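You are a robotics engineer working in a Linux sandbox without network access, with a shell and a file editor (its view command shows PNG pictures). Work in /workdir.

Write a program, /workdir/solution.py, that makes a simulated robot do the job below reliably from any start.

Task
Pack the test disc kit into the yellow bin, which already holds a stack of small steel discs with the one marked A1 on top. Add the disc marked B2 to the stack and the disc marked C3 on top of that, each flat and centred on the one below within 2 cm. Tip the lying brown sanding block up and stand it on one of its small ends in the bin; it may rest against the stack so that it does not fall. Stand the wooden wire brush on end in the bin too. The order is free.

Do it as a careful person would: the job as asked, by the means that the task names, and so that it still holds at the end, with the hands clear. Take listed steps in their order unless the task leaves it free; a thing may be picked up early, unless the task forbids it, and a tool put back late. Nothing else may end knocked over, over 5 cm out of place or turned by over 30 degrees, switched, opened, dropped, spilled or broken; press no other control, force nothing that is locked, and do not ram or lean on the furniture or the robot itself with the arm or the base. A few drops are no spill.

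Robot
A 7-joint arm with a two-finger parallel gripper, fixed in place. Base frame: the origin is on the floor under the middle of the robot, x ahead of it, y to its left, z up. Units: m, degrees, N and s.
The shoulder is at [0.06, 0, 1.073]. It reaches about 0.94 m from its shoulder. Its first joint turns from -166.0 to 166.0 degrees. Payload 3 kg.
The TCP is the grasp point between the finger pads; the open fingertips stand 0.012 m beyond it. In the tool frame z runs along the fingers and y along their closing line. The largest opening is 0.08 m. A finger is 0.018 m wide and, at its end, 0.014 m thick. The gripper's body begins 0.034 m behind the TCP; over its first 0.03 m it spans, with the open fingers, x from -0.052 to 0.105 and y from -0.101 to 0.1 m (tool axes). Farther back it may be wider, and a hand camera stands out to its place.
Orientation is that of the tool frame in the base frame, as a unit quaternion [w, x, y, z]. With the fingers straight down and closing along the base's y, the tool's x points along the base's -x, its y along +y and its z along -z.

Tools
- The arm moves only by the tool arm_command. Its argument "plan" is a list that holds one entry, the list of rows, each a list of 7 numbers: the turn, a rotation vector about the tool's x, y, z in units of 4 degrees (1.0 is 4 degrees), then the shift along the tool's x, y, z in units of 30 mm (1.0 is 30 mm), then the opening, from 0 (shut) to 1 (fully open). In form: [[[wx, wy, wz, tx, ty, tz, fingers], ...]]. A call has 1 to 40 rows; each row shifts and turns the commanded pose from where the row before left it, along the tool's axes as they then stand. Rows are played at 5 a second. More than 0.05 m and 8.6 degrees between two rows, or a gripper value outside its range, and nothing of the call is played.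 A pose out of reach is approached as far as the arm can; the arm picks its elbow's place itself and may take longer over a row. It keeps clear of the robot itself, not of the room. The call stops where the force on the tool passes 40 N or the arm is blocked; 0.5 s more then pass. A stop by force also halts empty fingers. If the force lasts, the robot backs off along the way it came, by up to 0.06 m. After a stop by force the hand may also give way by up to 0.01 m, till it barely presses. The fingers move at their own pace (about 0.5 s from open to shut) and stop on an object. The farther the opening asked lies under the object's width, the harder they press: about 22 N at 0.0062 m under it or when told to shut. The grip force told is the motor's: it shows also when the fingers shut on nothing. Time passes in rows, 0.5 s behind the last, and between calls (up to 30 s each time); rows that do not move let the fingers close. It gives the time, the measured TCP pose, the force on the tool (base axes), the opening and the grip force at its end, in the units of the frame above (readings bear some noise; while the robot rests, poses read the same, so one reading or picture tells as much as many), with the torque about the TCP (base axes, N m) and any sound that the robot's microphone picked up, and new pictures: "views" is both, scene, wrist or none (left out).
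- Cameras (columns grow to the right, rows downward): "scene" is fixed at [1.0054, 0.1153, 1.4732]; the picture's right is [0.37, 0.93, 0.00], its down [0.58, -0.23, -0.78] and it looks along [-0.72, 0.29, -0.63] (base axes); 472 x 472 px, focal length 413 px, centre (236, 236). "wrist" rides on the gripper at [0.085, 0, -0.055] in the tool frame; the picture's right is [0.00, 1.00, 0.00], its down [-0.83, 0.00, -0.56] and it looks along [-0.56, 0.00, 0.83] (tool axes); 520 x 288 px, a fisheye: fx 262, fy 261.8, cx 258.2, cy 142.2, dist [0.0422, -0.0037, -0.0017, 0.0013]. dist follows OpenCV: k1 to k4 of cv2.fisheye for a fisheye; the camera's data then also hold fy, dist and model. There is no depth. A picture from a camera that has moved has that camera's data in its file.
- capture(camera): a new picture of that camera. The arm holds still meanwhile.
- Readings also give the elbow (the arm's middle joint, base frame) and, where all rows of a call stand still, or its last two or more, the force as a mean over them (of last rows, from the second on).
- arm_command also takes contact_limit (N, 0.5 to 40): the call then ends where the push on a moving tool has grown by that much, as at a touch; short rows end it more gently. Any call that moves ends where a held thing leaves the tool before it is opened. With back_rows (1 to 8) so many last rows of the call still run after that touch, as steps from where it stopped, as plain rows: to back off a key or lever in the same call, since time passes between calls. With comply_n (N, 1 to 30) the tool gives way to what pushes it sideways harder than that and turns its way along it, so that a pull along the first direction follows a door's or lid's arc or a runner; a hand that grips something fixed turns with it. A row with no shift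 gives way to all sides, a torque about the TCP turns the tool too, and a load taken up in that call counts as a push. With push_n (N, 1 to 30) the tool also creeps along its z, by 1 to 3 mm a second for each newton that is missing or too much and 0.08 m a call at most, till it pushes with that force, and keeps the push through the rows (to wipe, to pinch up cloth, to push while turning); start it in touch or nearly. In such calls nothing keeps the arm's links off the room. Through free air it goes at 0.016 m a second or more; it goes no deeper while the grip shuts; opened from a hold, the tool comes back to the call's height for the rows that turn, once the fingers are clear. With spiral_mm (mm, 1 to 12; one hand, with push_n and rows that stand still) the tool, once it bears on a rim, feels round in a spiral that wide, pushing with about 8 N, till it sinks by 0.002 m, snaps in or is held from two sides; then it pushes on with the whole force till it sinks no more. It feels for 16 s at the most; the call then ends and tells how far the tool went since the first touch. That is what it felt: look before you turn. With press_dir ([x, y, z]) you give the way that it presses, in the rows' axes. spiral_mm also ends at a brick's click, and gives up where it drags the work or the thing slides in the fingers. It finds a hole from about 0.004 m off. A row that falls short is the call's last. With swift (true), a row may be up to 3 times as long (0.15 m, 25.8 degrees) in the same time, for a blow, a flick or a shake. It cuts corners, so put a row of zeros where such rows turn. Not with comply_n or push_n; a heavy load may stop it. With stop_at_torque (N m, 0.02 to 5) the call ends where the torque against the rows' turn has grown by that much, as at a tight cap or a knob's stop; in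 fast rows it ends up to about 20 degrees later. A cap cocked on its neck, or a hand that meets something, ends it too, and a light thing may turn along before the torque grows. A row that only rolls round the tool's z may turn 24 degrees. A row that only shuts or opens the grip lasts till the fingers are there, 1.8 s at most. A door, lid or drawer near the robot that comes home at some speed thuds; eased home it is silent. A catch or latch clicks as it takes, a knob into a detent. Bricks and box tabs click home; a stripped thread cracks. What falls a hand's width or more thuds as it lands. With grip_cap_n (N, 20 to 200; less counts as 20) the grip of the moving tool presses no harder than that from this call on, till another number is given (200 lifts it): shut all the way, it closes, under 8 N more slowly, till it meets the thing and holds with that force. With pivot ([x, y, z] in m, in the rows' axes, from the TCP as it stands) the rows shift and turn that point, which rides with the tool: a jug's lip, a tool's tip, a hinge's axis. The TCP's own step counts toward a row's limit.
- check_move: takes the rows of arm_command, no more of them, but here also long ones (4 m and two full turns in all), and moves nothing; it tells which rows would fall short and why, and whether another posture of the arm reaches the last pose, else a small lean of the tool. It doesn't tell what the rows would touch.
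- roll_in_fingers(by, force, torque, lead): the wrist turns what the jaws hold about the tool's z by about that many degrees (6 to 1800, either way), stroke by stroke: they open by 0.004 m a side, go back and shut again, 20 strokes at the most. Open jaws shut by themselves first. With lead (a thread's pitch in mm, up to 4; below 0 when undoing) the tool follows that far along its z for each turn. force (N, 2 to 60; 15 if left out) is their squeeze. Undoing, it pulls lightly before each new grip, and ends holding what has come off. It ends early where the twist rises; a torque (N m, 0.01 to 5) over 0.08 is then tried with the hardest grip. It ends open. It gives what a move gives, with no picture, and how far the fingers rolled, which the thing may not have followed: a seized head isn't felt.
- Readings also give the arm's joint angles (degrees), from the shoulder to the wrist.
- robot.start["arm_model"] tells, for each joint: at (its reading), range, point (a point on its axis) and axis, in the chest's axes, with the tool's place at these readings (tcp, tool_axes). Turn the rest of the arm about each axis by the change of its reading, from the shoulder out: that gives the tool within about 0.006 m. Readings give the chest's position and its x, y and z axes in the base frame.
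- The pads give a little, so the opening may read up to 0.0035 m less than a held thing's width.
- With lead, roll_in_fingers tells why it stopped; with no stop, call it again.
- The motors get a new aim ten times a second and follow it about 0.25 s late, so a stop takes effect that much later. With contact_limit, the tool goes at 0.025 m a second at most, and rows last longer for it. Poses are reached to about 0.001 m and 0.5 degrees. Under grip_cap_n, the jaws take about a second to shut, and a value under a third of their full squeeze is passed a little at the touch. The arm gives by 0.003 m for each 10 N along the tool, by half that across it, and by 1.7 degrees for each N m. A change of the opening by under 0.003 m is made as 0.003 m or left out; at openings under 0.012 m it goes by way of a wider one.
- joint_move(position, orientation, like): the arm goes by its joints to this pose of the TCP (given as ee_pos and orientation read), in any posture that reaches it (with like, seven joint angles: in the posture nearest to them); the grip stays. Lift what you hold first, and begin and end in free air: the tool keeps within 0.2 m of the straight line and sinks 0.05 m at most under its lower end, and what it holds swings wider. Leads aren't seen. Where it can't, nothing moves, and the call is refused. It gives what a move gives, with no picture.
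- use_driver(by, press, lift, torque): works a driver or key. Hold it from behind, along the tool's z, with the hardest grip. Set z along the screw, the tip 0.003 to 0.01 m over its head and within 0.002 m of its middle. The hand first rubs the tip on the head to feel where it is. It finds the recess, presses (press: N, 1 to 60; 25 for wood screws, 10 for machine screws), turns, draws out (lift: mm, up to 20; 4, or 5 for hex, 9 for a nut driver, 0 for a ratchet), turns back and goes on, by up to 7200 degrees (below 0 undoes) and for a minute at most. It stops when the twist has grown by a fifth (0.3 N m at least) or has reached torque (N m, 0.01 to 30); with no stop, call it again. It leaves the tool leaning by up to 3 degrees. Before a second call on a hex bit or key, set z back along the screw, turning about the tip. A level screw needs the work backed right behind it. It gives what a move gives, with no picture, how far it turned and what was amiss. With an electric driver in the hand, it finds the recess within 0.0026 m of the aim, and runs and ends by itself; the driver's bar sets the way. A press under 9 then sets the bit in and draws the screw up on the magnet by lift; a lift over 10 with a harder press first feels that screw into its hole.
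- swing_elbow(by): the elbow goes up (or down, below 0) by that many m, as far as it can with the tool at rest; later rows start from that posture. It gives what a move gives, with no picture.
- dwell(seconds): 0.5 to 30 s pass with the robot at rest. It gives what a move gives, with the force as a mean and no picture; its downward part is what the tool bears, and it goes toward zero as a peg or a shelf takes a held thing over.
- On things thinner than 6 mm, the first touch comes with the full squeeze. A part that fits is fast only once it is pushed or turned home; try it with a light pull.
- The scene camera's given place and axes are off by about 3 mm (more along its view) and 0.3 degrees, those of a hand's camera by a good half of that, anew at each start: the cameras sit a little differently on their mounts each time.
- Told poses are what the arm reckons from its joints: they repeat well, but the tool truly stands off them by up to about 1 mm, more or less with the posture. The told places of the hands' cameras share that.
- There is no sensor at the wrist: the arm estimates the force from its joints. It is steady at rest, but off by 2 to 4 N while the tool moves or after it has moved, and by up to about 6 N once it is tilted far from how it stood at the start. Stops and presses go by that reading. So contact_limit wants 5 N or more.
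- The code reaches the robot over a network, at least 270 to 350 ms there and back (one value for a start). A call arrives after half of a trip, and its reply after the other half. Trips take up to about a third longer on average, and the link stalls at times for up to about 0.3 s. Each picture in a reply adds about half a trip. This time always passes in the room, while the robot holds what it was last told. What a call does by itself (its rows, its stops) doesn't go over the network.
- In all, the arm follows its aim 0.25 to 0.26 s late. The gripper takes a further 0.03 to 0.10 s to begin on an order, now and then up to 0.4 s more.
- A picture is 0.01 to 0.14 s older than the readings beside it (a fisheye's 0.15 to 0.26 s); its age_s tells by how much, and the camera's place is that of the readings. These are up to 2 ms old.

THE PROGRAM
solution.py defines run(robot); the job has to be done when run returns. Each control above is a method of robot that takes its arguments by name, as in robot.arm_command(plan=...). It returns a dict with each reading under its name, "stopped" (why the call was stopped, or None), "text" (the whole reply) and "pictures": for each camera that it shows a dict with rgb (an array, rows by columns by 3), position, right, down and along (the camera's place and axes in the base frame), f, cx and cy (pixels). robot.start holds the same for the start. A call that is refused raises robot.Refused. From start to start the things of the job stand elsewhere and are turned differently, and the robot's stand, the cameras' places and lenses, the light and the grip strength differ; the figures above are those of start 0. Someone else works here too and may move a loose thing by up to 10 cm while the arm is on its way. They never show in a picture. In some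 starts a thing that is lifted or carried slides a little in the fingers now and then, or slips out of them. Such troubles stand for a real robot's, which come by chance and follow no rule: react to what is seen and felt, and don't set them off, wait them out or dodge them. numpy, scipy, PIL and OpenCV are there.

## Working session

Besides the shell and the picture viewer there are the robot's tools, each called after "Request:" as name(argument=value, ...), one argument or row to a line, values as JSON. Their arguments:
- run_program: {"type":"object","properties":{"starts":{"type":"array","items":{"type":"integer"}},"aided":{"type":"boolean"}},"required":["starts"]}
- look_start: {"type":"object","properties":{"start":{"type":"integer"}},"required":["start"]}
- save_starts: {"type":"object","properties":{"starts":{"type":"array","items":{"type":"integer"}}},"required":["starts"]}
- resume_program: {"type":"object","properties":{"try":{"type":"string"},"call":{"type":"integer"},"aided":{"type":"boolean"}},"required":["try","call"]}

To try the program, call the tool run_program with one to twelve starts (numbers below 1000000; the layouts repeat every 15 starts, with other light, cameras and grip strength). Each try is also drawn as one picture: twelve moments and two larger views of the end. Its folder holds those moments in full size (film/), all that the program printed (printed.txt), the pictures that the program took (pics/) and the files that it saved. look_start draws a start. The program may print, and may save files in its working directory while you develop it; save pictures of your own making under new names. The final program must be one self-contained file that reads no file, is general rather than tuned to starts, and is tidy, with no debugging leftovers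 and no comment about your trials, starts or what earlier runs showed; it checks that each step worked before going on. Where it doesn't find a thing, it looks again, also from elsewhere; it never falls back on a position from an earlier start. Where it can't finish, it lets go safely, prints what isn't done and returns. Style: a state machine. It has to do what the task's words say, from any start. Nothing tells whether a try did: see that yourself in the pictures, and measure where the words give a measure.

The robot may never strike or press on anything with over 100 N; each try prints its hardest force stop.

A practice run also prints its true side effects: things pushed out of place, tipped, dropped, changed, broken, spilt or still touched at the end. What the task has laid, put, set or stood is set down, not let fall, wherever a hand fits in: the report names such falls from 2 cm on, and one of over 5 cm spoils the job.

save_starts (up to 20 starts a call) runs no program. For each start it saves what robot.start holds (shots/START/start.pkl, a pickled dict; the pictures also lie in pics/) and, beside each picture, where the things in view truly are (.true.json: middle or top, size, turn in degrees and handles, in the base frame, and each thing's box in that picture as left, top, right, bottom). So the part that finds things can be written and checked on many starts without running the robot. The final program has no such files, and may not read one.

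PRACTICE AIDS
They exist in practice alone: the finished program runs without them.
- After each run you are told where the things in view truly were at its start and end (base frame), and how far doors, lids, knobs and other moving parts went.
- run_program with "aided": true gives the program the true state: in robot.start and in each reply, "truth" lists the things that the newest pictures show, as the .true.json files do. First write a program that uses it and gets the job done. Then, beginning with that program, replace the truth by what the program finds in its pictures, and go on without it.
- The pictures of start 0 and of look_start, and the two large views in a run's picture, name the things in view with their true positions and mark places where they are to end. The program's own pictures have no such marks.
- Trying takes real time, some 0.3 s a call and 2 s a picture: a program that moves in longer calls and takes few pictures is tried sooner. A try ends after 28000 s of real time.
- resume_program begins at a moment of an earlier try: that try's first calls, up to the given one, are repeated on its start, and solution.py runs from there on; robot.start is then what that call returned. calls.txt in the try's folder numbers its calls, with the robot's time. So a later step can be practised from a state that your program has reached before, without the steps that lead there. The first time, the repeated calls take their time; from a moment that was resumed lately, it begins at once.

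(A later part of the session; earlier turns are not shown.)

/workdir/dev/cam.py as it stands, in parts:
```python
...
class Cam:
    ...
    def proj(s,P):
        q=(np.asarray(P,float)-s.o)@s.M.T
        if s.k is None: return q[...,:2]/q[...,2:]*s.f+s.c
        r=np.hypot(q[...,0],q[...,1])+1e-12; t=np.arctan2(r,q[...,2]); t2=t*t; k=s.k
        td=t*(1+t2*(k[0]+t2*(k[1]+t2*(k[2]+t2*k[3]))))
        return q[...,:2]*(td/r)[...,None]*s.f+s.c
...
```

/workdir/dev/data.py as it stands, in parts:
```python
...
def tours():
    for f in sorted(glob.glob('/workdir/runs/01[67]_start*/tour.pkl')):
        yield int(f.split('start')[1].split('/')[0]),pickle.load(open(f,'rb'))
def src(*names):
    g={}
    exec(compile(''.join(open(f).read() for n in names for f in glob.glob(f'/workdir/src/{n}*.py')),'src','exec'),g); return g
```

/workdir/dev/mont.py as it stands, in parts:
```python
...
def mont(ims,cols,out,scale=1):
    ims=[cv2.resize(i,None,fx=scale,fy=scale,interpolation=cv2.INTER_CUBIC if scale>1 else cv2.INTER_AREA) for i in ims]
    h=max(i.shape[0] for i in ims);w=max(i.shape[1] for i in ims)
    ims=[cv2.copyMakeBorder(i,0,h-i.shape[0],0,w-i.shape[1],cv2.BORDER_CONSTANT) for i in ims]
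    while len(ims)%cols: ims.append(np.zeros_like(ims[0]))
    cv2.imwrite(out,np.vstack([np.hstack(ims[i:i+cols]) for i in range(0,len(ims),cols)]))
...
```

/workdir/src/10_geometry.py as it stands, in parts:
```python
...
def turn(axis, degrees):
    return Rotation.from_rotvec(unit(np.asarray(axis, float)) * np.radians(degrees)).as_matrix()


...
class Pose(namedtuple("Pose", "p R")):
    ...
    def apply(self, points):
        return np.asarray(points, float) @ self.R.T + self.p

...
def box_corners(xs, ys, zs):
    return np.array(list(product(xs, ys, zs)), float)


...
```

View /tmp/a.png

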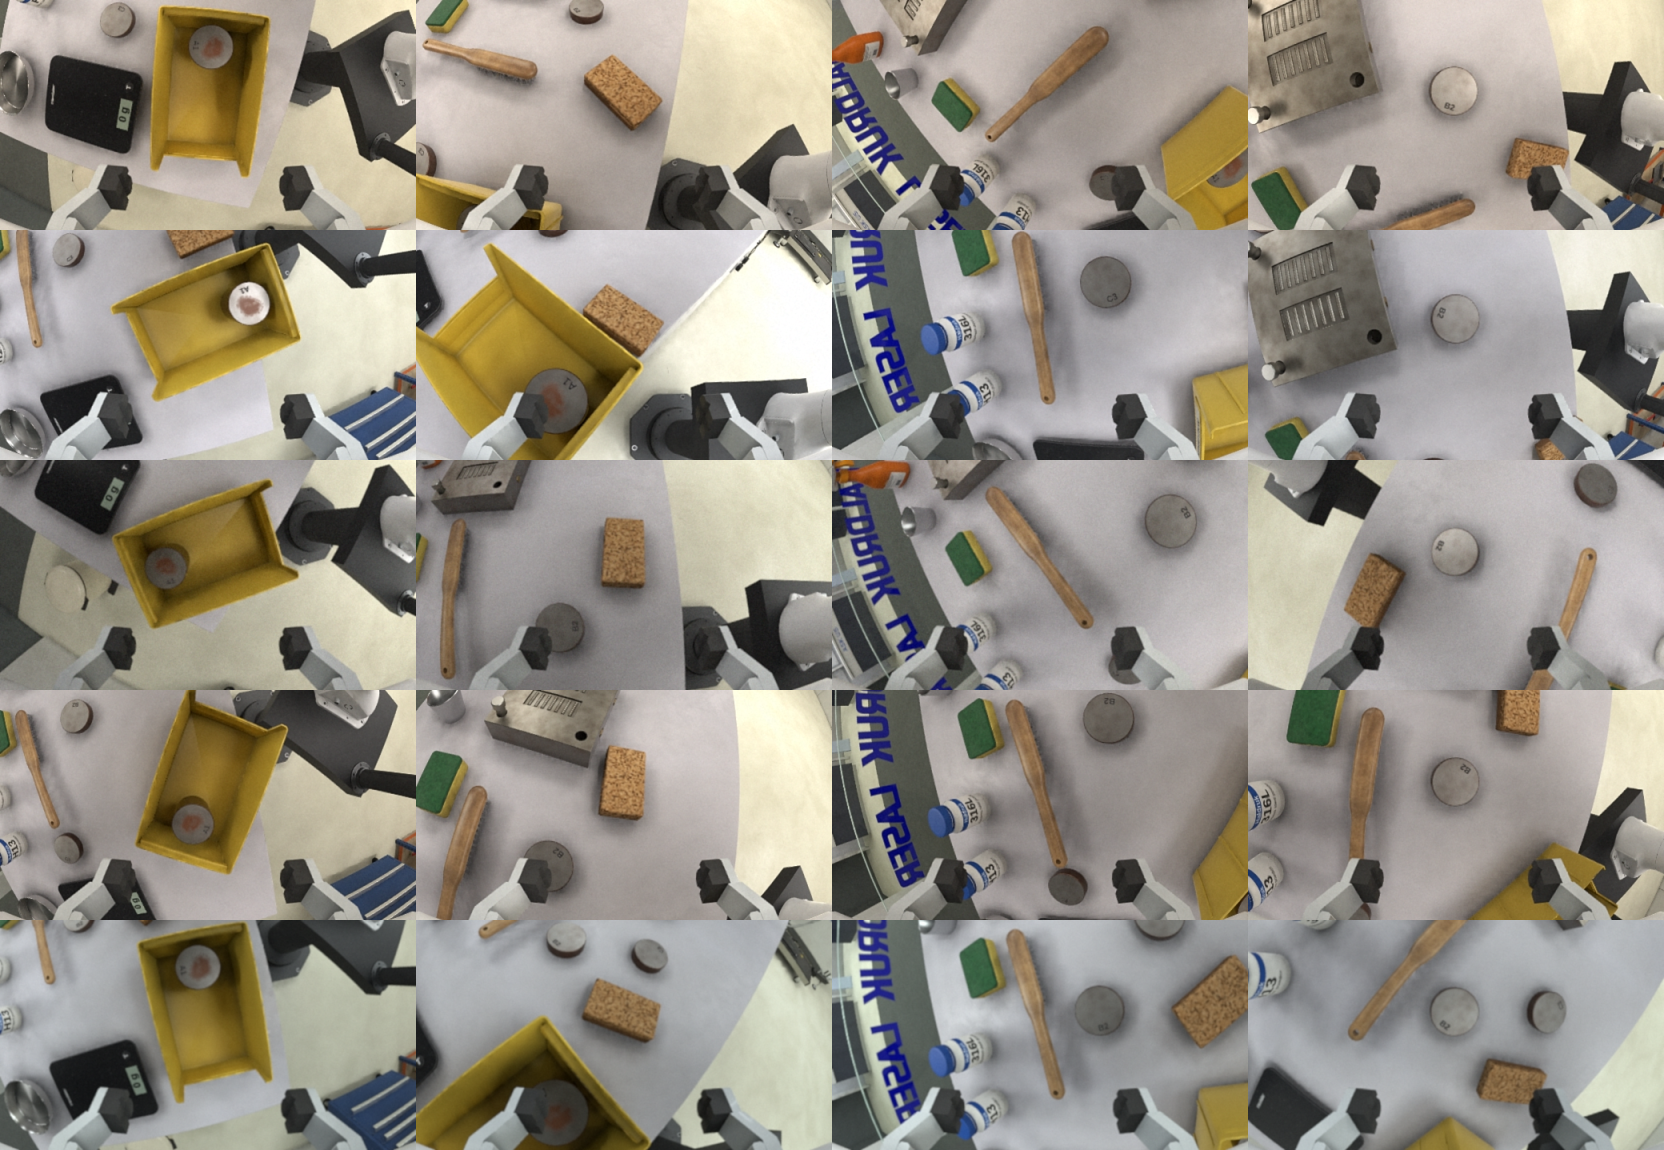

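```bash
cd /workdir && ls -la . src dev && cat src/10_geometry.py src/30_arm.py
```

```text
.:
total 52
drwxr-xr-x  8 agent agent  4096 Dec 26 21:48 .
drwxr-xr-x 22 root  root   4096 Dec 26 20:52 ..
drwxr-xr-x  2 agent agent  4096 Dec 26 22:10 dev
drwxr-xr-x  2 agent agent  4096 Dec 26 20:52 pics
drwxr-xr-x 36 agent agent  4096 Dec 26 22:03 runs
drwxr-xr-x 17 agent agent  4096 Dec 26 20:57 shots
-rw-r--r--  1 agent agent 10800 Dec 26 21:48 solution.py
drwxr-xr-x  2 agent agent  4096 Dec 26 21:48 src
drwxr-xr-x  3 agent agent  4096 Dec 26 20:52 start0
-rw-r--r--  1 agent agent   661 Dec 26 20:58 summ.py

dev:
total 48
drwxr-xr-x 2 agent agent 4096 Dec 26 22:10 .
drwxr-xr-x 8 agent agent 4096 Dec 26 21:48 ..
-rw-r--r-- 1 agent agent 2712 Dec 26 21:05 base.py
-rw-r--r-- 1 agent agent 2167 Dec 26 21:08 cam.py
-rw-r--r-- 1 agent agent  352 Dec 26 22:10 data.py
-rw-r--r-- 1 agent agent  558 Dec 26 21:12 exp.py
-rw-r--r-- 1 agent agent 1619 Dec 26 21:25 exp2.py
-rw-r--r-- 1 agent agent 1418 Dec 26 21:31 exp3.py
-rw-r--r-- 1 agent agent 2111 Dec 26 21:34 exp4.py
-rw-r--r-- 1 agent agent 1929 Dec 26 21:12 kin.py
-rw-r--r-- 1 agent agent  612 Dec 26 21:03 mont.py
-rw-r--r-- 1 agent agent 1786 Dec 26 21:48 tour.py

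src:
total 20
drwxr-xr-x 2 agent agent 4096 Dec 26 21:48 .
drwxr-xr-x 8 agent agent 4096 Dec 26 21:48 ..
-rw-r--r-- 1 agent agent 3119 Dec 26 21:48 10_geometry.py
-rw-r--r-- 1 agent agent 5895 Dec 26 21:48 30_arm.py
"""Packs the test disc kit into the yellow bin.

Discs B2 and C3 go on the stack.  The sanding block is tipped up on the table, taken again from
above and stood in the bin.  The wire brush is taken by the end of its handle, so that it swings
head down, and is stood in a back corner, where the stack and two walls keep it from falling.

Poses are pairs (position, rotation matrix) in the base frame; lengths in m, angles in degrees.
"""
from collections import Counter, namedtuple
from itertools import product

import cv2
import numpy as np
from scipy import ndimage
from scipy.spatial.transform import Rotation

# ---------------------------------------------------------------------------- geometry

X, Y, Z = np.eye(3)
DOWN = np.diag([-1.0, 1.0, -1.0])


def unit(v):
    return v / (np.linalg.norm(v, axis=-1, keepdims=True) + 1e-12)


def turn(axis, degrees):
    return Rotation.from_rotvec(unit(np.asarray(axis, float)) * np.radians(degrees)).as_matrix()


def rotation_vector(matrix):
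    return np.degrees(Rotation.from_matrix(matrix).as_rotvec())


def heading(v):
    return np.degrees(np.arctan2(v[1], v[0]))


def level(v):
    return np.asarray(v, float) * [1, 1, 0]


def angle_between(a, b):
    return np.degrees(np.arccos(np.clip(unit(a) @ unit(b), -1, 1)))


def ramp(value, zero, one):
    return np.clip((value - zero) / (one - zero), 0, 1)


class Pose(namedtuple("Pose", "p R")):
    def __matmul__(self, other):
        return Pose(self.p + self.R @ other.p, self.R @ other.R)

    def inverse(self):
        return Pose(-self.R.T @ self.p, self.R.T)

    def apply(self, points):
        return np.asarray(points, float) @ self.R.T + self.p

    def shifted(self, by):
        return Pose(self.p + by, self.R)

    def at_height(self, z):
        return Pose(level(self.p) + z * Z, self.R)

    def turned(self, rotation, about=None):
        about = self.p if about is None else about
        return Pose(about + rotation @ (self.p - about), rotation @ self.R)

    def towards(self, other, share):
        rest = rotation_vector(other.R @ self.R.T)
        return Pose(self.p + share * (other.p - self.p), turn(rest, share * np.linalg.norm(rest)) @ self.R)

    def gap(self, other):
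        return np.linalg.norm(other.p - self.p), np.linalg.norm(rotation_vector(other.R @ self.R.T))


def steps_between(a, b, length, angle):
    """The poses from just after a up to b, at most so far apart."""
    distance, degrees = a.gap(b)
    count = int(max(1, np.ceil(distance / length), np.ceil(degrees / angle)))
    return [a.towards(b, (k + 1) / count) for k in range(count)]


def box_corners(xs, ys, zs):
    return np.array(list(product(xs, ys, zs)), float)


def box_surface(xs, ys, zs, spacing=0.009):
    axes = [np.linspace(a, b, int(np.ceil(abs(b - a) / spacing)) + 1) for a, b in (xs, ys, zs)]
    points = box_corners(*axes)
    return points[np.any([np.isin(points[:, k], axes[k][[0, -1]]) for k in range(3)], axis=0)]


def ring(radius, z, count):
    a = np.arange(count) * 2 * np.pi / count
    return np.column_stack([radius * np.cos(a), radius * np.sin(a), np.full(count, z)])


# ---------------------------------------------------------------------------- the arm

FULL_OPENING = 0.08
CAMERA_AT = np.array([0.085, 0.0, -0.055])
STRAIN_LIMIT = 1.0


class Kinematics:
    """The arm's model, for many postures at once (angles in radians)."""

    def __init__(self, start):
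        model, axes = start["arm_model"], np.array(start["chest axes"])
        chest = np.array(start["chest position"])
        self.zero = np.radians(model["at"])
        self.low, self.high = np.radians(model["range"]).T
        self.points = np.array(model["point"]) @ axes + chest
        self.axes = unit(np.array(model["axis"]) @ axes)
        self.tool = Pose(np.array(model["tcp"]) @ axes + chest, (np.array(model["tool_axes"]) @ axes).T)
        self.shoulder = self.points[1]

    def forward(self, q):
        """Tool positions and rotations, and each joint's axis and a point on it."""
        rotation, shift = np.tile(np.eye(3), (len(q), 1, 1)), np.zeros((len(q), 3))
        axes, points = np.empty((2, len(q), 7, 3))
        for k, (axis, point) in enumerate(zip(self.axes, self.points)):
            axes[:, k], points[:, k] = rotation @ axis, rotation @ point + shift
            angle, cross = (q[:, k] - self.zero[k])[:, None, None], np.cross(np.eye(3), axis)
            rotation = rotation @ (np.eye(3) + np.sin(angle) * cross + (1 - np.cos(angle)) * (cross @ cross))
            shift = points[:, k] - rotation @ point
        return rotation @ self.tool.p + shift, rotation @ self.tool.R, axes, points

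    def excursion(self, q):
        return (2 * q - self.low - self.high) / (self.high - self.low)

    def follow(self, poses, q, rounds=30):
        """Postures for the poses, each sought from its q, and their strain (below 1 is usable)."""
        p, R, q = np.array([a.p for a in poses]), np.array([a.R for a in poses]), np.array(q)
        for k in range(rounds):
            now, frame, axes, points = self.forward(q)
            miss = np.hstack([p - now, 0.3 * Rotation.from_matrix(R @ frame.swapaxes(1, 2)).as_rotvec()])
            Jt = np.concatenate([np.cross(axes, now[:, None] - points), 0.3 * axes], axis=2)
            J = Jt.swapaxes(1, 2)
            ease = -0.25 * self.excursion(q) ** 5
            ease[:, 2] -= 0.15 * q[:, 2]
            ease = ease[..., None] * (k < rounds - 6)
            step = (ease + Jt @ np.linalg.solve(J @ Jt + 2e-4 * np.eye(6), miss[..., None] - J @ ease))[..., 0]
            q = np.clip(q + step / np.maximum(1, np.abs(step).max(1, keepdims=True) / 0.4), self.low, self.high)
            q[:, 3] = np.maximum(q[:, 3], np.radians(30))
        degrees = np.degrees(q)
        worst = np.max([(np.abs(self.excursion(q)).max(1) / 0.94) ** 6,
                        np.exp((38 - degrees[:, 3]) / 12),
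                        np.exp((12 - degrees[:, 5]) / 10),
                        (degrees[:, 2] / 70) ** 2], axis=0)
        return q, worst + 500 * np.linalg.norm(miss, axis=1)

    def solve(self, poses):
        """The easiest elbow-up posture for each pose, and its strain."""
        wrists = list(product((-70, 70), (-160, -45, 70)))
        seeds = np.radians([[heading(a.p - self.shoulder), 20, 0, 100, q5, 70, q7]
                            for a in poses for q5, q7 in wrists])
        q, strain = self.follow([a for a in poses for _ in wrists], seeds)
        best = strain.reshape(len(poses), -1).argmin(1) + len(wrists) * np.arange(len(poses))
        return q[best], strain[best]


class Arm:
    """Moves the tool through poses and keeps the last readings."""

    def __init__(self, robot):
        self.robot, self.reading = robot, robot.start
        self.model = Kinematics(robot.start)
        self.opening = FULL_OPENING

    @property
    def pose(self):
        w, x, y, z = self.reading["orientation"]
        return Pose(np.array(self.reading["ee_pos"]), Rotation.from_quat([x, y, z, w]).as_matrix())

    @property
    def joints(self):
        return np.radians(self.reading["joint angles"])

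    @property
    def width(self):
        return self.reading["gripper_width"]

    def rows(self, route, length, angle):
        rows, last = [], self.pose
        for goal in route:
            for pose in steps_between(last, goal, length, angle):
                step = last.inverse() @ pose
                rows.append([*rotation_vector(step.R) / 4, *step.p / 0.03, self.opening / FULL_OPENING])
                last = pose
        return np.array(rows).tolist()

    def can_follow(self, *route):
        try:
            return "would fall short" not in self.robot.check_move(plan=[self.rows(route, 0.15, 30)])
        except self.robot.Refused:
            return False

    def move(self, *route, speed=0.15, **options):
        """Goes through the poses on straight lines; tells whether it got to the last."""
        rows = self.rows(route, speed / 5, 7)
        for k in range(0, len(rows), 40):
            self.reading = self.robot.arm_command(plan=[rows[k:k + 40]], **options)
            if self.reading["stopped"]:
                return False
        distance, degrees = self.pose.gap(route[-1])
        return distance < 0.006 and degrees < 2.5

    def jump(self, pose, posture):
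        """Goes to the pose by the joints; only for free air, well above everything."""
        x, y, z, w = Rotation.from_matrix(pose.R).as_quat().tolist()
        try:
            self.reading = self.robot.joint_move(position=pose.p.tolist(), orientation=[w, x, y, z],
                                                 like=np.degrees(posture).tolist())
        except self.robot.Refused:
            return False
        return not self.reading["stopped"] and self.pose.gap(pose)[0] < 0.006

    def set_fingers(self, opening, rows=4, **options):
        self.opening = opening
        self.reading = self.robot.arm_command(plan=[[[0, 0, 0, 0, 0, 0, opening / FULL_OPENING]] * rows], **options)
```

```bash
cd /workdir && cat dev/cam.py dev/mont.py dev/data.py dev/tour.py
```

```text
import numpy as np, cv2, json
class Cam:
    def __init__(s,d):
        s.d=d; s.rgb=d.get('rgb'); s.o=np.array(d['position'],float)
        M=np.array([d['right'],d['down'],d['along']],float); u,_,vt=np.linalg.svd(M); s.M=u@vt
        s.f=np.array([d['f'],d.get('fy',d['f'])]); s.c=np.array([d['cx'],d['cy']]); s.k=d.get('dist') if d.get('model')=='fisheye' else None
    def proj(s,P):
        q=(np.asarray(P,float)-s.o)@s.M.T
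        if s.k is None: return q[...,:2]/q[...,2:]*s.f+s.c
        r=np.hypot(q[...,0],q[...,1])+1e-12; t=np.arctan2(r,q[...,2]); t2=t*t; k=s.k
        td=t*(1+t2*(k[0]+t2*(k[1]+t2*(k[2]+t2*k[3]))))
        return q[...,:2]*(td/r)[...,None]*s.f+s.c
    def ray(s,uv):
        m=(np.asarray(uv,float)-s.c)/s.f
        if s.k is None: q=np.concatenate([m,np.ones_like(m[...,:1])],-1)
        else:
            td=np.hypot(m[...,0],m[...,1])+1e-12; t=td.copy(); k=s.k
            for _ in range(8):
                t2=t*t; t=td/(1+t2*(k[0]+t2*(k[1]+t2*(k[2]+t2*k[3]))))
            q=np.concatenate([m*(np.sin(t)/td)[...,None],np.cos(t)[...,None]],-1)
        q=q@s.M; return q/np.linalg.norm(q,axis=-1,keepdims=True)
    def plane(s,o,ex,ey,xr,yr,res):
        xs=np.arange(xr[0],xr[1],res); ys=np.arange(yr[1],yr[0],-res)
        P=np.array(o)+xs[None,:,None]*np.array(ex)+ys[:,None,None]*np.array(ey)
        uv=s.proj(P).astype(np.float32)
        return cv2.remap(s.rgb,uv[...,0],uv[...,1],cv2.INTER_CUBIC)
def load(path):
    d=json.load(open(path+'.json')); d['rgb']=cv2.imread(path+'.png')[...,::-1].copy(); return Cam(d)
def grid(im,xr,yr,res,step=0.01):
    im=im.copy()
    for x in np.arange(np.ceil(xr[0]/step)*step,xr[1],step):
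        u=int(round((x-xr[0])/res)); o=im.copy(); cv2.line(o,(u,0),(u,im.shape[0]),(0,255,255),1); im=cv2.addWeighted(o,.3,im,.7,0)
        if round(x/step)%2==0: cv2.putText(im,str(round(x*1000)),(u-10,10),0,.35,(255,0,0))
    for y in np.arange(np.ceil(yr[0]/step)*step,yr[1],step):
        v=int(round((yr[1]-y)/res)); o=im.copy(); cv2.line(o,(0,v),(im.shape[1],v),(0,255,255),1); im=cv2.addWeighted(o,.3,im,.7,0)
        cv2.putText(im,str(round(y*1000)),(0,v+4),0,.35,(255,0,0))
    return im
import sys,cv2,numpy as np
def mont(ims,cols,out,scale=1):
    ims=[cv2.resize(i,None,fx=scale,fy=scale,interpolation=cv2.INTER_CUBIC if scale>1 else cv2.INTER_AREA) for i in ims]
    h=max(i.shape[0] for i in ims);w=max(i.shape[1] for i in ims)
    ims=[cv2.copyMakeBorder(i,0,h-i.shape[0],0,w-i.shape[1],cv2.BORDER_CONSTANT) for i in ims]
    while len(ims)%cols: ims.append(np.zeros_like(ims[0]))
    cv2.imwrite(out,np.vstack([np.hstack(ims[i:i+cols]) for i in range(0,len(ims),cols)]))
if __name__=='__main__':
    mont([cv2.imread(f) for f in sys.argv[4:]],int(sys.argv[2]),sys.argv[1],float(sys.argv[3]))
import pickle,glob,sys,numpy as np
def tours():
    for f in sorted(glob.glob('/workdir/runs/01[67]_start*/tour.pkl')):
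        yield int(f.split('start')[1].split('/')[0]),pickle.load(open(f,'rb'))
def src(*names):
    g={}
    exec(compile(''.join(open(f).read() for n in names for f in glob.glob(f'/workdir/src/{n}*.py')),'src','exec'),g); return g
import pickle
def viewpoint(arm, eye, target):
    ahead = unit(target - eye); poses = []
    for roll in range(0, 360, 30):
        side = unit(np.cross(ahead, turn(Z, roll) @ X))
        R = np.column_stack([np.cross(side, ahead), side, ahead]) @ turn(Y, 28)
        poses.append(Pose(eye - R @ CAMERA_AT, R))
    q, strain = arm.model.solve(poses)
    cost = strain + 0.15 * np.abs(q - arm.joints).max(1)
    for k in np.argsort(cost)[:3]:
        if strain[k] < 1 and arm.jump(poses[k], q[k]): return True
    print('no view', eye, strain.min()); return False
def run(robot):
    arm = Arm(robot); out = {'start': robot.start, 'views': []}
    T = robot.start['truth']
    things = [t for t in T if t['name'] in ('parts bin','sanding block','wire brush') or (t['name']=='steel test disc' and t['centre'][2]<0.812 and True)]
    bin_ = [t for t in things if t['name']=='parts bin'][0]
    things = [t for t in things if t is bin_ or np.linalg.norm(level(np.array(t['centre'])-bin_['centre']))>0.1]
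    for n,t in enumerate(things):
        c = np.array(t['centre']); out_ = unit(level(c - arm.model.shoulder)); side = np.cross(Z, out_)
        if t is bin_: eyes = [level(c) + 1.2*Z + s*0.04*side for s in (-1,1)]
        else:
            eyes = [level(c) + 1.1*Z + a*out_ + b*side for a,b in ((-0.02,0.15),(-0.15,0),(-0.02,-0.15),(0.07,0))]
        for e in eyes:
            r = np.linalg.norm(level(e - arm.model.shoulder)); e = e - unit(level(e-arm.model.shoulder))*max(0, r-0.8)
            if viewpoint(arm, e, c):
                r = robot.capture(camera='wrist')
                out['views'].append(dict(n=n, name=t['name'], target=c, pic=r['pictures']['wrist'], truth=r['truth'], pose=(arm.pose.p, arm.pose.R), width=arm.width))
    pickle.dump(out, open('tour.pkl','wb'))
```

View /workdir/start0/pics/000_scene.png

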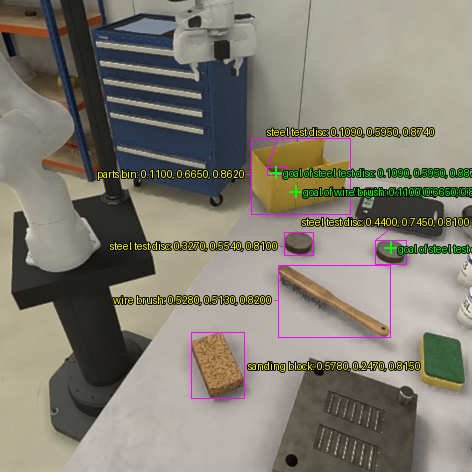

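```bash
cd /workdir && python3 -c "
import sys; sys.path.insert(0,'dev')
from data import *; from mont import mont
ims=[]
for s,t in tours():
    ims.append(t['start']['pictures']['scene']['rgb'][...,::-1].copy())
    print(s, t['start']['pictures']['scene']['position'], t['start']['ee_pos'], len(t['views']))
mont(ims,4,'/tmp/scenes.png',1)
print(t['start']['truth'])
print({k:v for k,v in t['views'][0]['pic'].items() if k!='rgb'})
"
```

```text
15 [0.4773 1.1185 1.6303] [0.1905, 0.3948, 1.1579] 18
16 [-0.0784  0.7804  1.649 ] [0.365, 0.3412, 1.1909] 18
17 [ 0.5558 -0.1485  1.5591] [0.2682, 0.4912, 1.1465] 18
18 [1.0425 0.4405 1.4799] [0.1963, 0.5029, 1.2036] 18
19 [0.655  0.9113 1.5592] [0.2463, 0.3801, 1.2334] 18
20 [0.8638 0.3676 1.6746] [0.1391, 0.4725, 1.1633] 18
21 [1.0812 1.1842 1.6246] [0.3407, 0.2474, 1.1532] 18
22 [0.8542 0.6285 1.6164] [0.4305, 0.3389, 1.211] 18
23 [ 0.8233 -0.0686  1.4497] [0.2762, 0.4664, 1.1715] 18
24 [ 0.9422 -0.2051  1.7168] [0.29, 0.2753, 1.1591] 18
25 [-0.0298  0.9655  1.8127] [0.3566, 0.1615, 1.201] 18
26 [0.9146 0.1935 1.5695] [0.4005, 0.0897, 1.1601] 18
27 [1.0298 0.4505 1.5054] [0.4286, 0.161, 1.148] 18
28 [ 0.6186 -0.0529  1.6583] [0.2591, 0.4421, 1.1915] 18
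29 [1.0342 0.3808 1.4816] [0.4101, 0.2596, 1.208] 18
[{'name': 'steel test disc', 'centre': [0.578, 0.421, 0.81], 'size': [0.068, 0.068, 0.02], 'yaw': 74.0, 'tilt': 0, 'foot_top_z': [0.8, 0.82]}, {'name': 'steel test disc', 'centre': [0.3, 0.366, 0.874], 'size': [0.068, 0.068, 0.02], 'yaw': 94.0, 'tilt': 0, 'foot_top_z': [0.864, 0.884]}, {'name': 'steel test disc', 'centre': [0.391, 0.658, 0.81], 'size': [0.068, 0.068, 0.02], 'yaw': 60.0, 'tilt': 0, 'foot_top_z': [0.8, 0.82]}, {'name': 'sanding block', 'centre': [0.509, 0.308, 0.815], 'size': [0.11, 0.062, 0.03], 'yaw': -148.0, 'tilt': 0, 'foot_top_z': [0.8, 0.83]}, {'name': 'parts bin', 'centre': [0.295, 0.436, 0.862], 'size': [0.15, 0.235, 0.125], 'yaw': -176.0, 'tilt': 0, 'foot_top_z': [0.8, 0.925], 'handles': [[0.286, 0.55, 0.865]]}, {'name': 'wire brush', 'centre': [0.579, 0.537, 0.82], 'size': [0.266, 0.03, 0.04], 'yaw': -45.0, 'tilt': 0, 'foot_top_z': [0.8, 0.84], 'handles': [[0.525, 0.59, 0.833]]}]
{'position': array([0.4674, 0.5256, 1.1002]), 'right': array([-0.4962, -0.8597,  0.1215]), 'down': array([-0.8328,  0.4316, -0.3468]), 'along': array([ 0.2457, -0.2732, -0.93  ]), 'f': 262.0, 'cx': 258.2, 'cy': 142.2, 'fy': 261.8, 'dist': array([ 0.0422, -0.0037, -0.0017,  0.0013]), 'model': 'fisheye', 'age_s': 0.23}
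```

View /tmp/scenes.png

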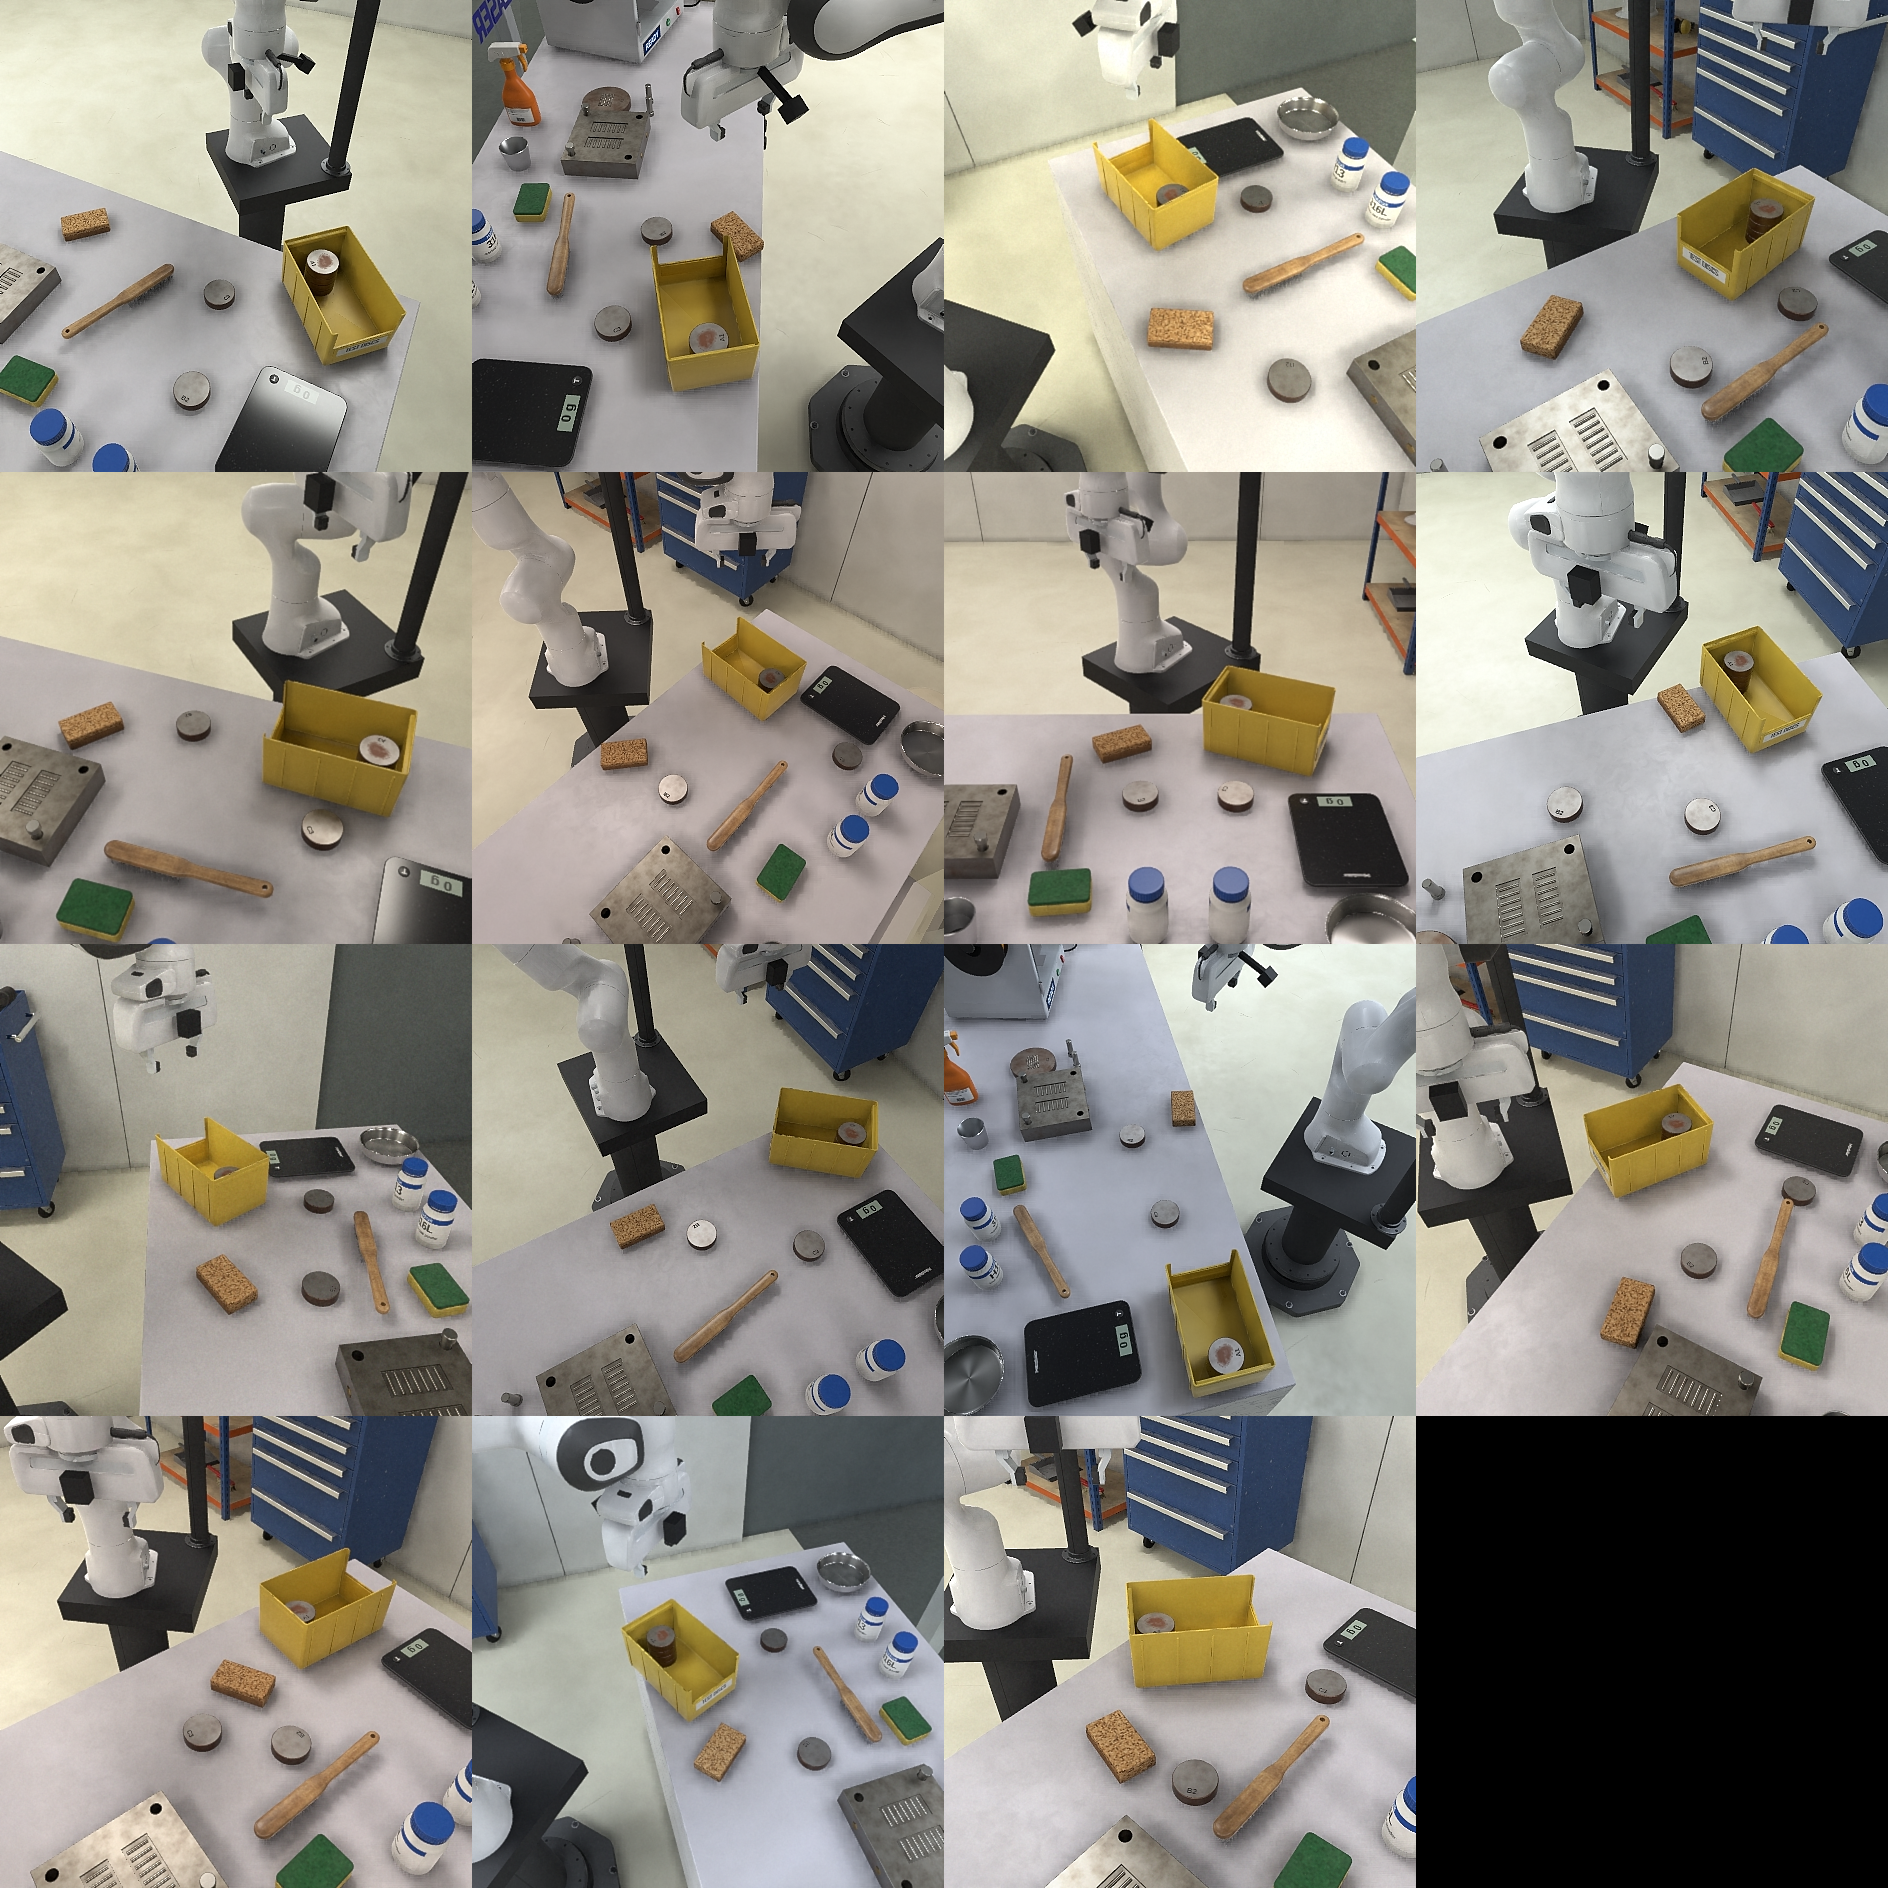

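```bash
cd /workdir && cat > /tmp/col.py <<'EOF'
import sys; sys.path.insert(0,'dev')
from data import *; from cam import *; from mont import mont
g=src('10'); globals().update(g)
def bal(rgb):
    im=rgb.astype(np.float32); s=im[::3,::3].reshape(-1,3)
    mx=s.max(1); ok=(np.ptp(s,axis=1)<0.3*mx)&(mx>70)&(mx<250)
    w=np.median(s[ok]/s[ok].mean(1,keepdims=True),0); return im/w, np.median(s[ok].mean(1))
out={}
for s,t in tours():
    for v in [dict(pic=t['start']['pictures']['scene'],truth=t['start']['truth'],name=None)]+t['views']:
        c=Cam(v['pic']); im,lv=bal(c.rgb); im=cv2.GaussianBlur(im,(0,0),0.8)
        for o in v['truth']:
            if v['name'] not in (None,o['name']): continue
            P=Pose(np.array(o['centre']),turn(Z,o['yaw']))
            if o['name']=='sanding block': pts=box_corners(np.linspace(-.045,.045,20),np.linspace(-.022,.022,10),[.015])
            elif o['name']=='wire brush': pts=box_corners(np.linspace(-.11,.11,40),np.linspace(-.005,.005,3),[.02])
            elif o['name']=='parts bin': pts=box_corners([-.072,.072],np.linspace(-.1,.1,20),np.linspace(-.03,.05,8))
            else: continue
            uv=c.proj(P.apply(pts)).round().astype(int); ok=(uv>0).all(1)&(uv[:,0]<im.shape[1])&(uv[:,1]<im.shape[0]); uv=uv[ok]
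            R,G,B=im[uv[:,1],uv[:,0]].T
            out.setdefault((o['name'],v['name'] is None),[]).append([*np.percentile((R-B)/(R+B+20),[10,50,90]),*np.percentile((R-G)/(R-B+1e-3),[10,50,90]),np.median(R)/lv])
np.set_printoptions(precision=2,suppress=True)
for k,a in out.items():
    print(k); print(np.percentile(a,[0,5,50,95,100],axis=0))
EOF
python3 /tmp/col.py
```

```text
Traceback (most recent call last):
  File "/tmp/col.py", line 14, in <module>
    P=Pose(np.array(o['centre']),turn(Z,o['yaw']))
                                        ~^^^^^^^
KeyError: 'yaw'
```

```bash
cd /workdir && sed -i "s/o\['yaw'\]/o.get('yaw',0)/" /tmp/col.py && python3 /tmp/col.py; python3 -c "
import sys; sys.path.insert(0,'dev')
from data import *
for s,t in tours():
    for o in t['start']['truth']:
        if 'yaw' not in o: print(s,o)
"
```

```text
('sanding block', True)
[[0.03 0.25 0.28 0.44 0.45 0.46 0.81]
 [0.17 0.27 0.29 0.44 0.45 0.47 0.84]
 [0.27 0.29 0.31 0.46 0.47 0.48 0.9 ]
 [0.27 0.3  0.33 0.48 0.5  0.52 0.95]
 [0.28 0.3  0.33 0.48 0.5  0.54 0.97]]
('parts bin', True)
[[0.28 0.39 0.51 0.21 0.23 0.25 0.71]
 [0.29 0.4  0.51 0.21 0.23 0.25 0.72]
 [0.38 0.44 0.53 0.23 0.25 0.26 0.78]
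 [0.43 0.49 0.57 0.24 0.25 0.28 1.  ]
 [0.44 0.52 0.61 0.24 0.25 0.29 1.02]]
('wire brush', True)
[[0.11 0.18 0.21 0.43 0.45 0.48 0.76]
 [0.13 0.18 0.21 0.44 0.46 0.49 0.78]
 [0.2  0.23 0.26 0.47 0.48 0.51 0.87]
 [0.24 0.26 0.28 0.49 0.52 0.58 0.93]
 [0.25 0.26 0.28 0.5  0.54 0.6  0.95]]
('sanding block', False)
[[0.26 0.28 0.31 0.42 0.44 0.45 0.76]
 [0.27 0.29 0.31 0.43 0.44 0.46 0.77]
 [0.27 0.3  0.32 0.44 0.46 0.47 0.86]
 [0.28 0.3  0.33 0.46 0.47 0.48 0.97]
 [0.28 0.3  0.33 0.46 0.48 0.49 0.98]]
('parts bin', False)
[[0.32 0.5  0.52 0.2  0.24 0.25 0.71]
 [0.47 0.5  0.52 0.21 0.24 0.25 0.72]
 [0.5  0.53 0.56 0.23 0.25 0.26 0.77]
 [0.52 0.55 0.62 0.24 0.25 0.28 0.84]
 [0.52 0.55 0.65 0.24 0.26 0.28 0.84]]
('wire brush', False)
[[0.04 0.2  0.24 0.42 0.44 0.47 0.8 ]
 [0.13 0.22 0.25 0.42 0.44 0.47 0.82]
 [0.19 0.24 0.26 0.44 0.46 0.48 0.9 ]
 [0.25 0.27 0.29 0.45 0.47 0.5  0.96]
 [0.26 0.27 0.29 0.45 0.47 0.52 0.99]]
17 {'name': 'kitchen scale tare button', 'centre': [0.325, 0.671, 0.819], 'handles': [[0.325, 0.671, 0.821]], 'moves': 'slides', 'axis': [0.0, 0.0, -1.0], 'now': -0.0, 'shut_open': [0.0, 0.002]}
18 {'name': 'kitchen scale tare button', 'centre': [0.254, 0.671, 0.819], 'handles': [[0.254, 0.671, 0.821]], 'moves': 'slides', 'axis': [0.0, 0.0, -1.0], 'now': -0.0, 'shut_open': [0.0, 0.002]}
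```

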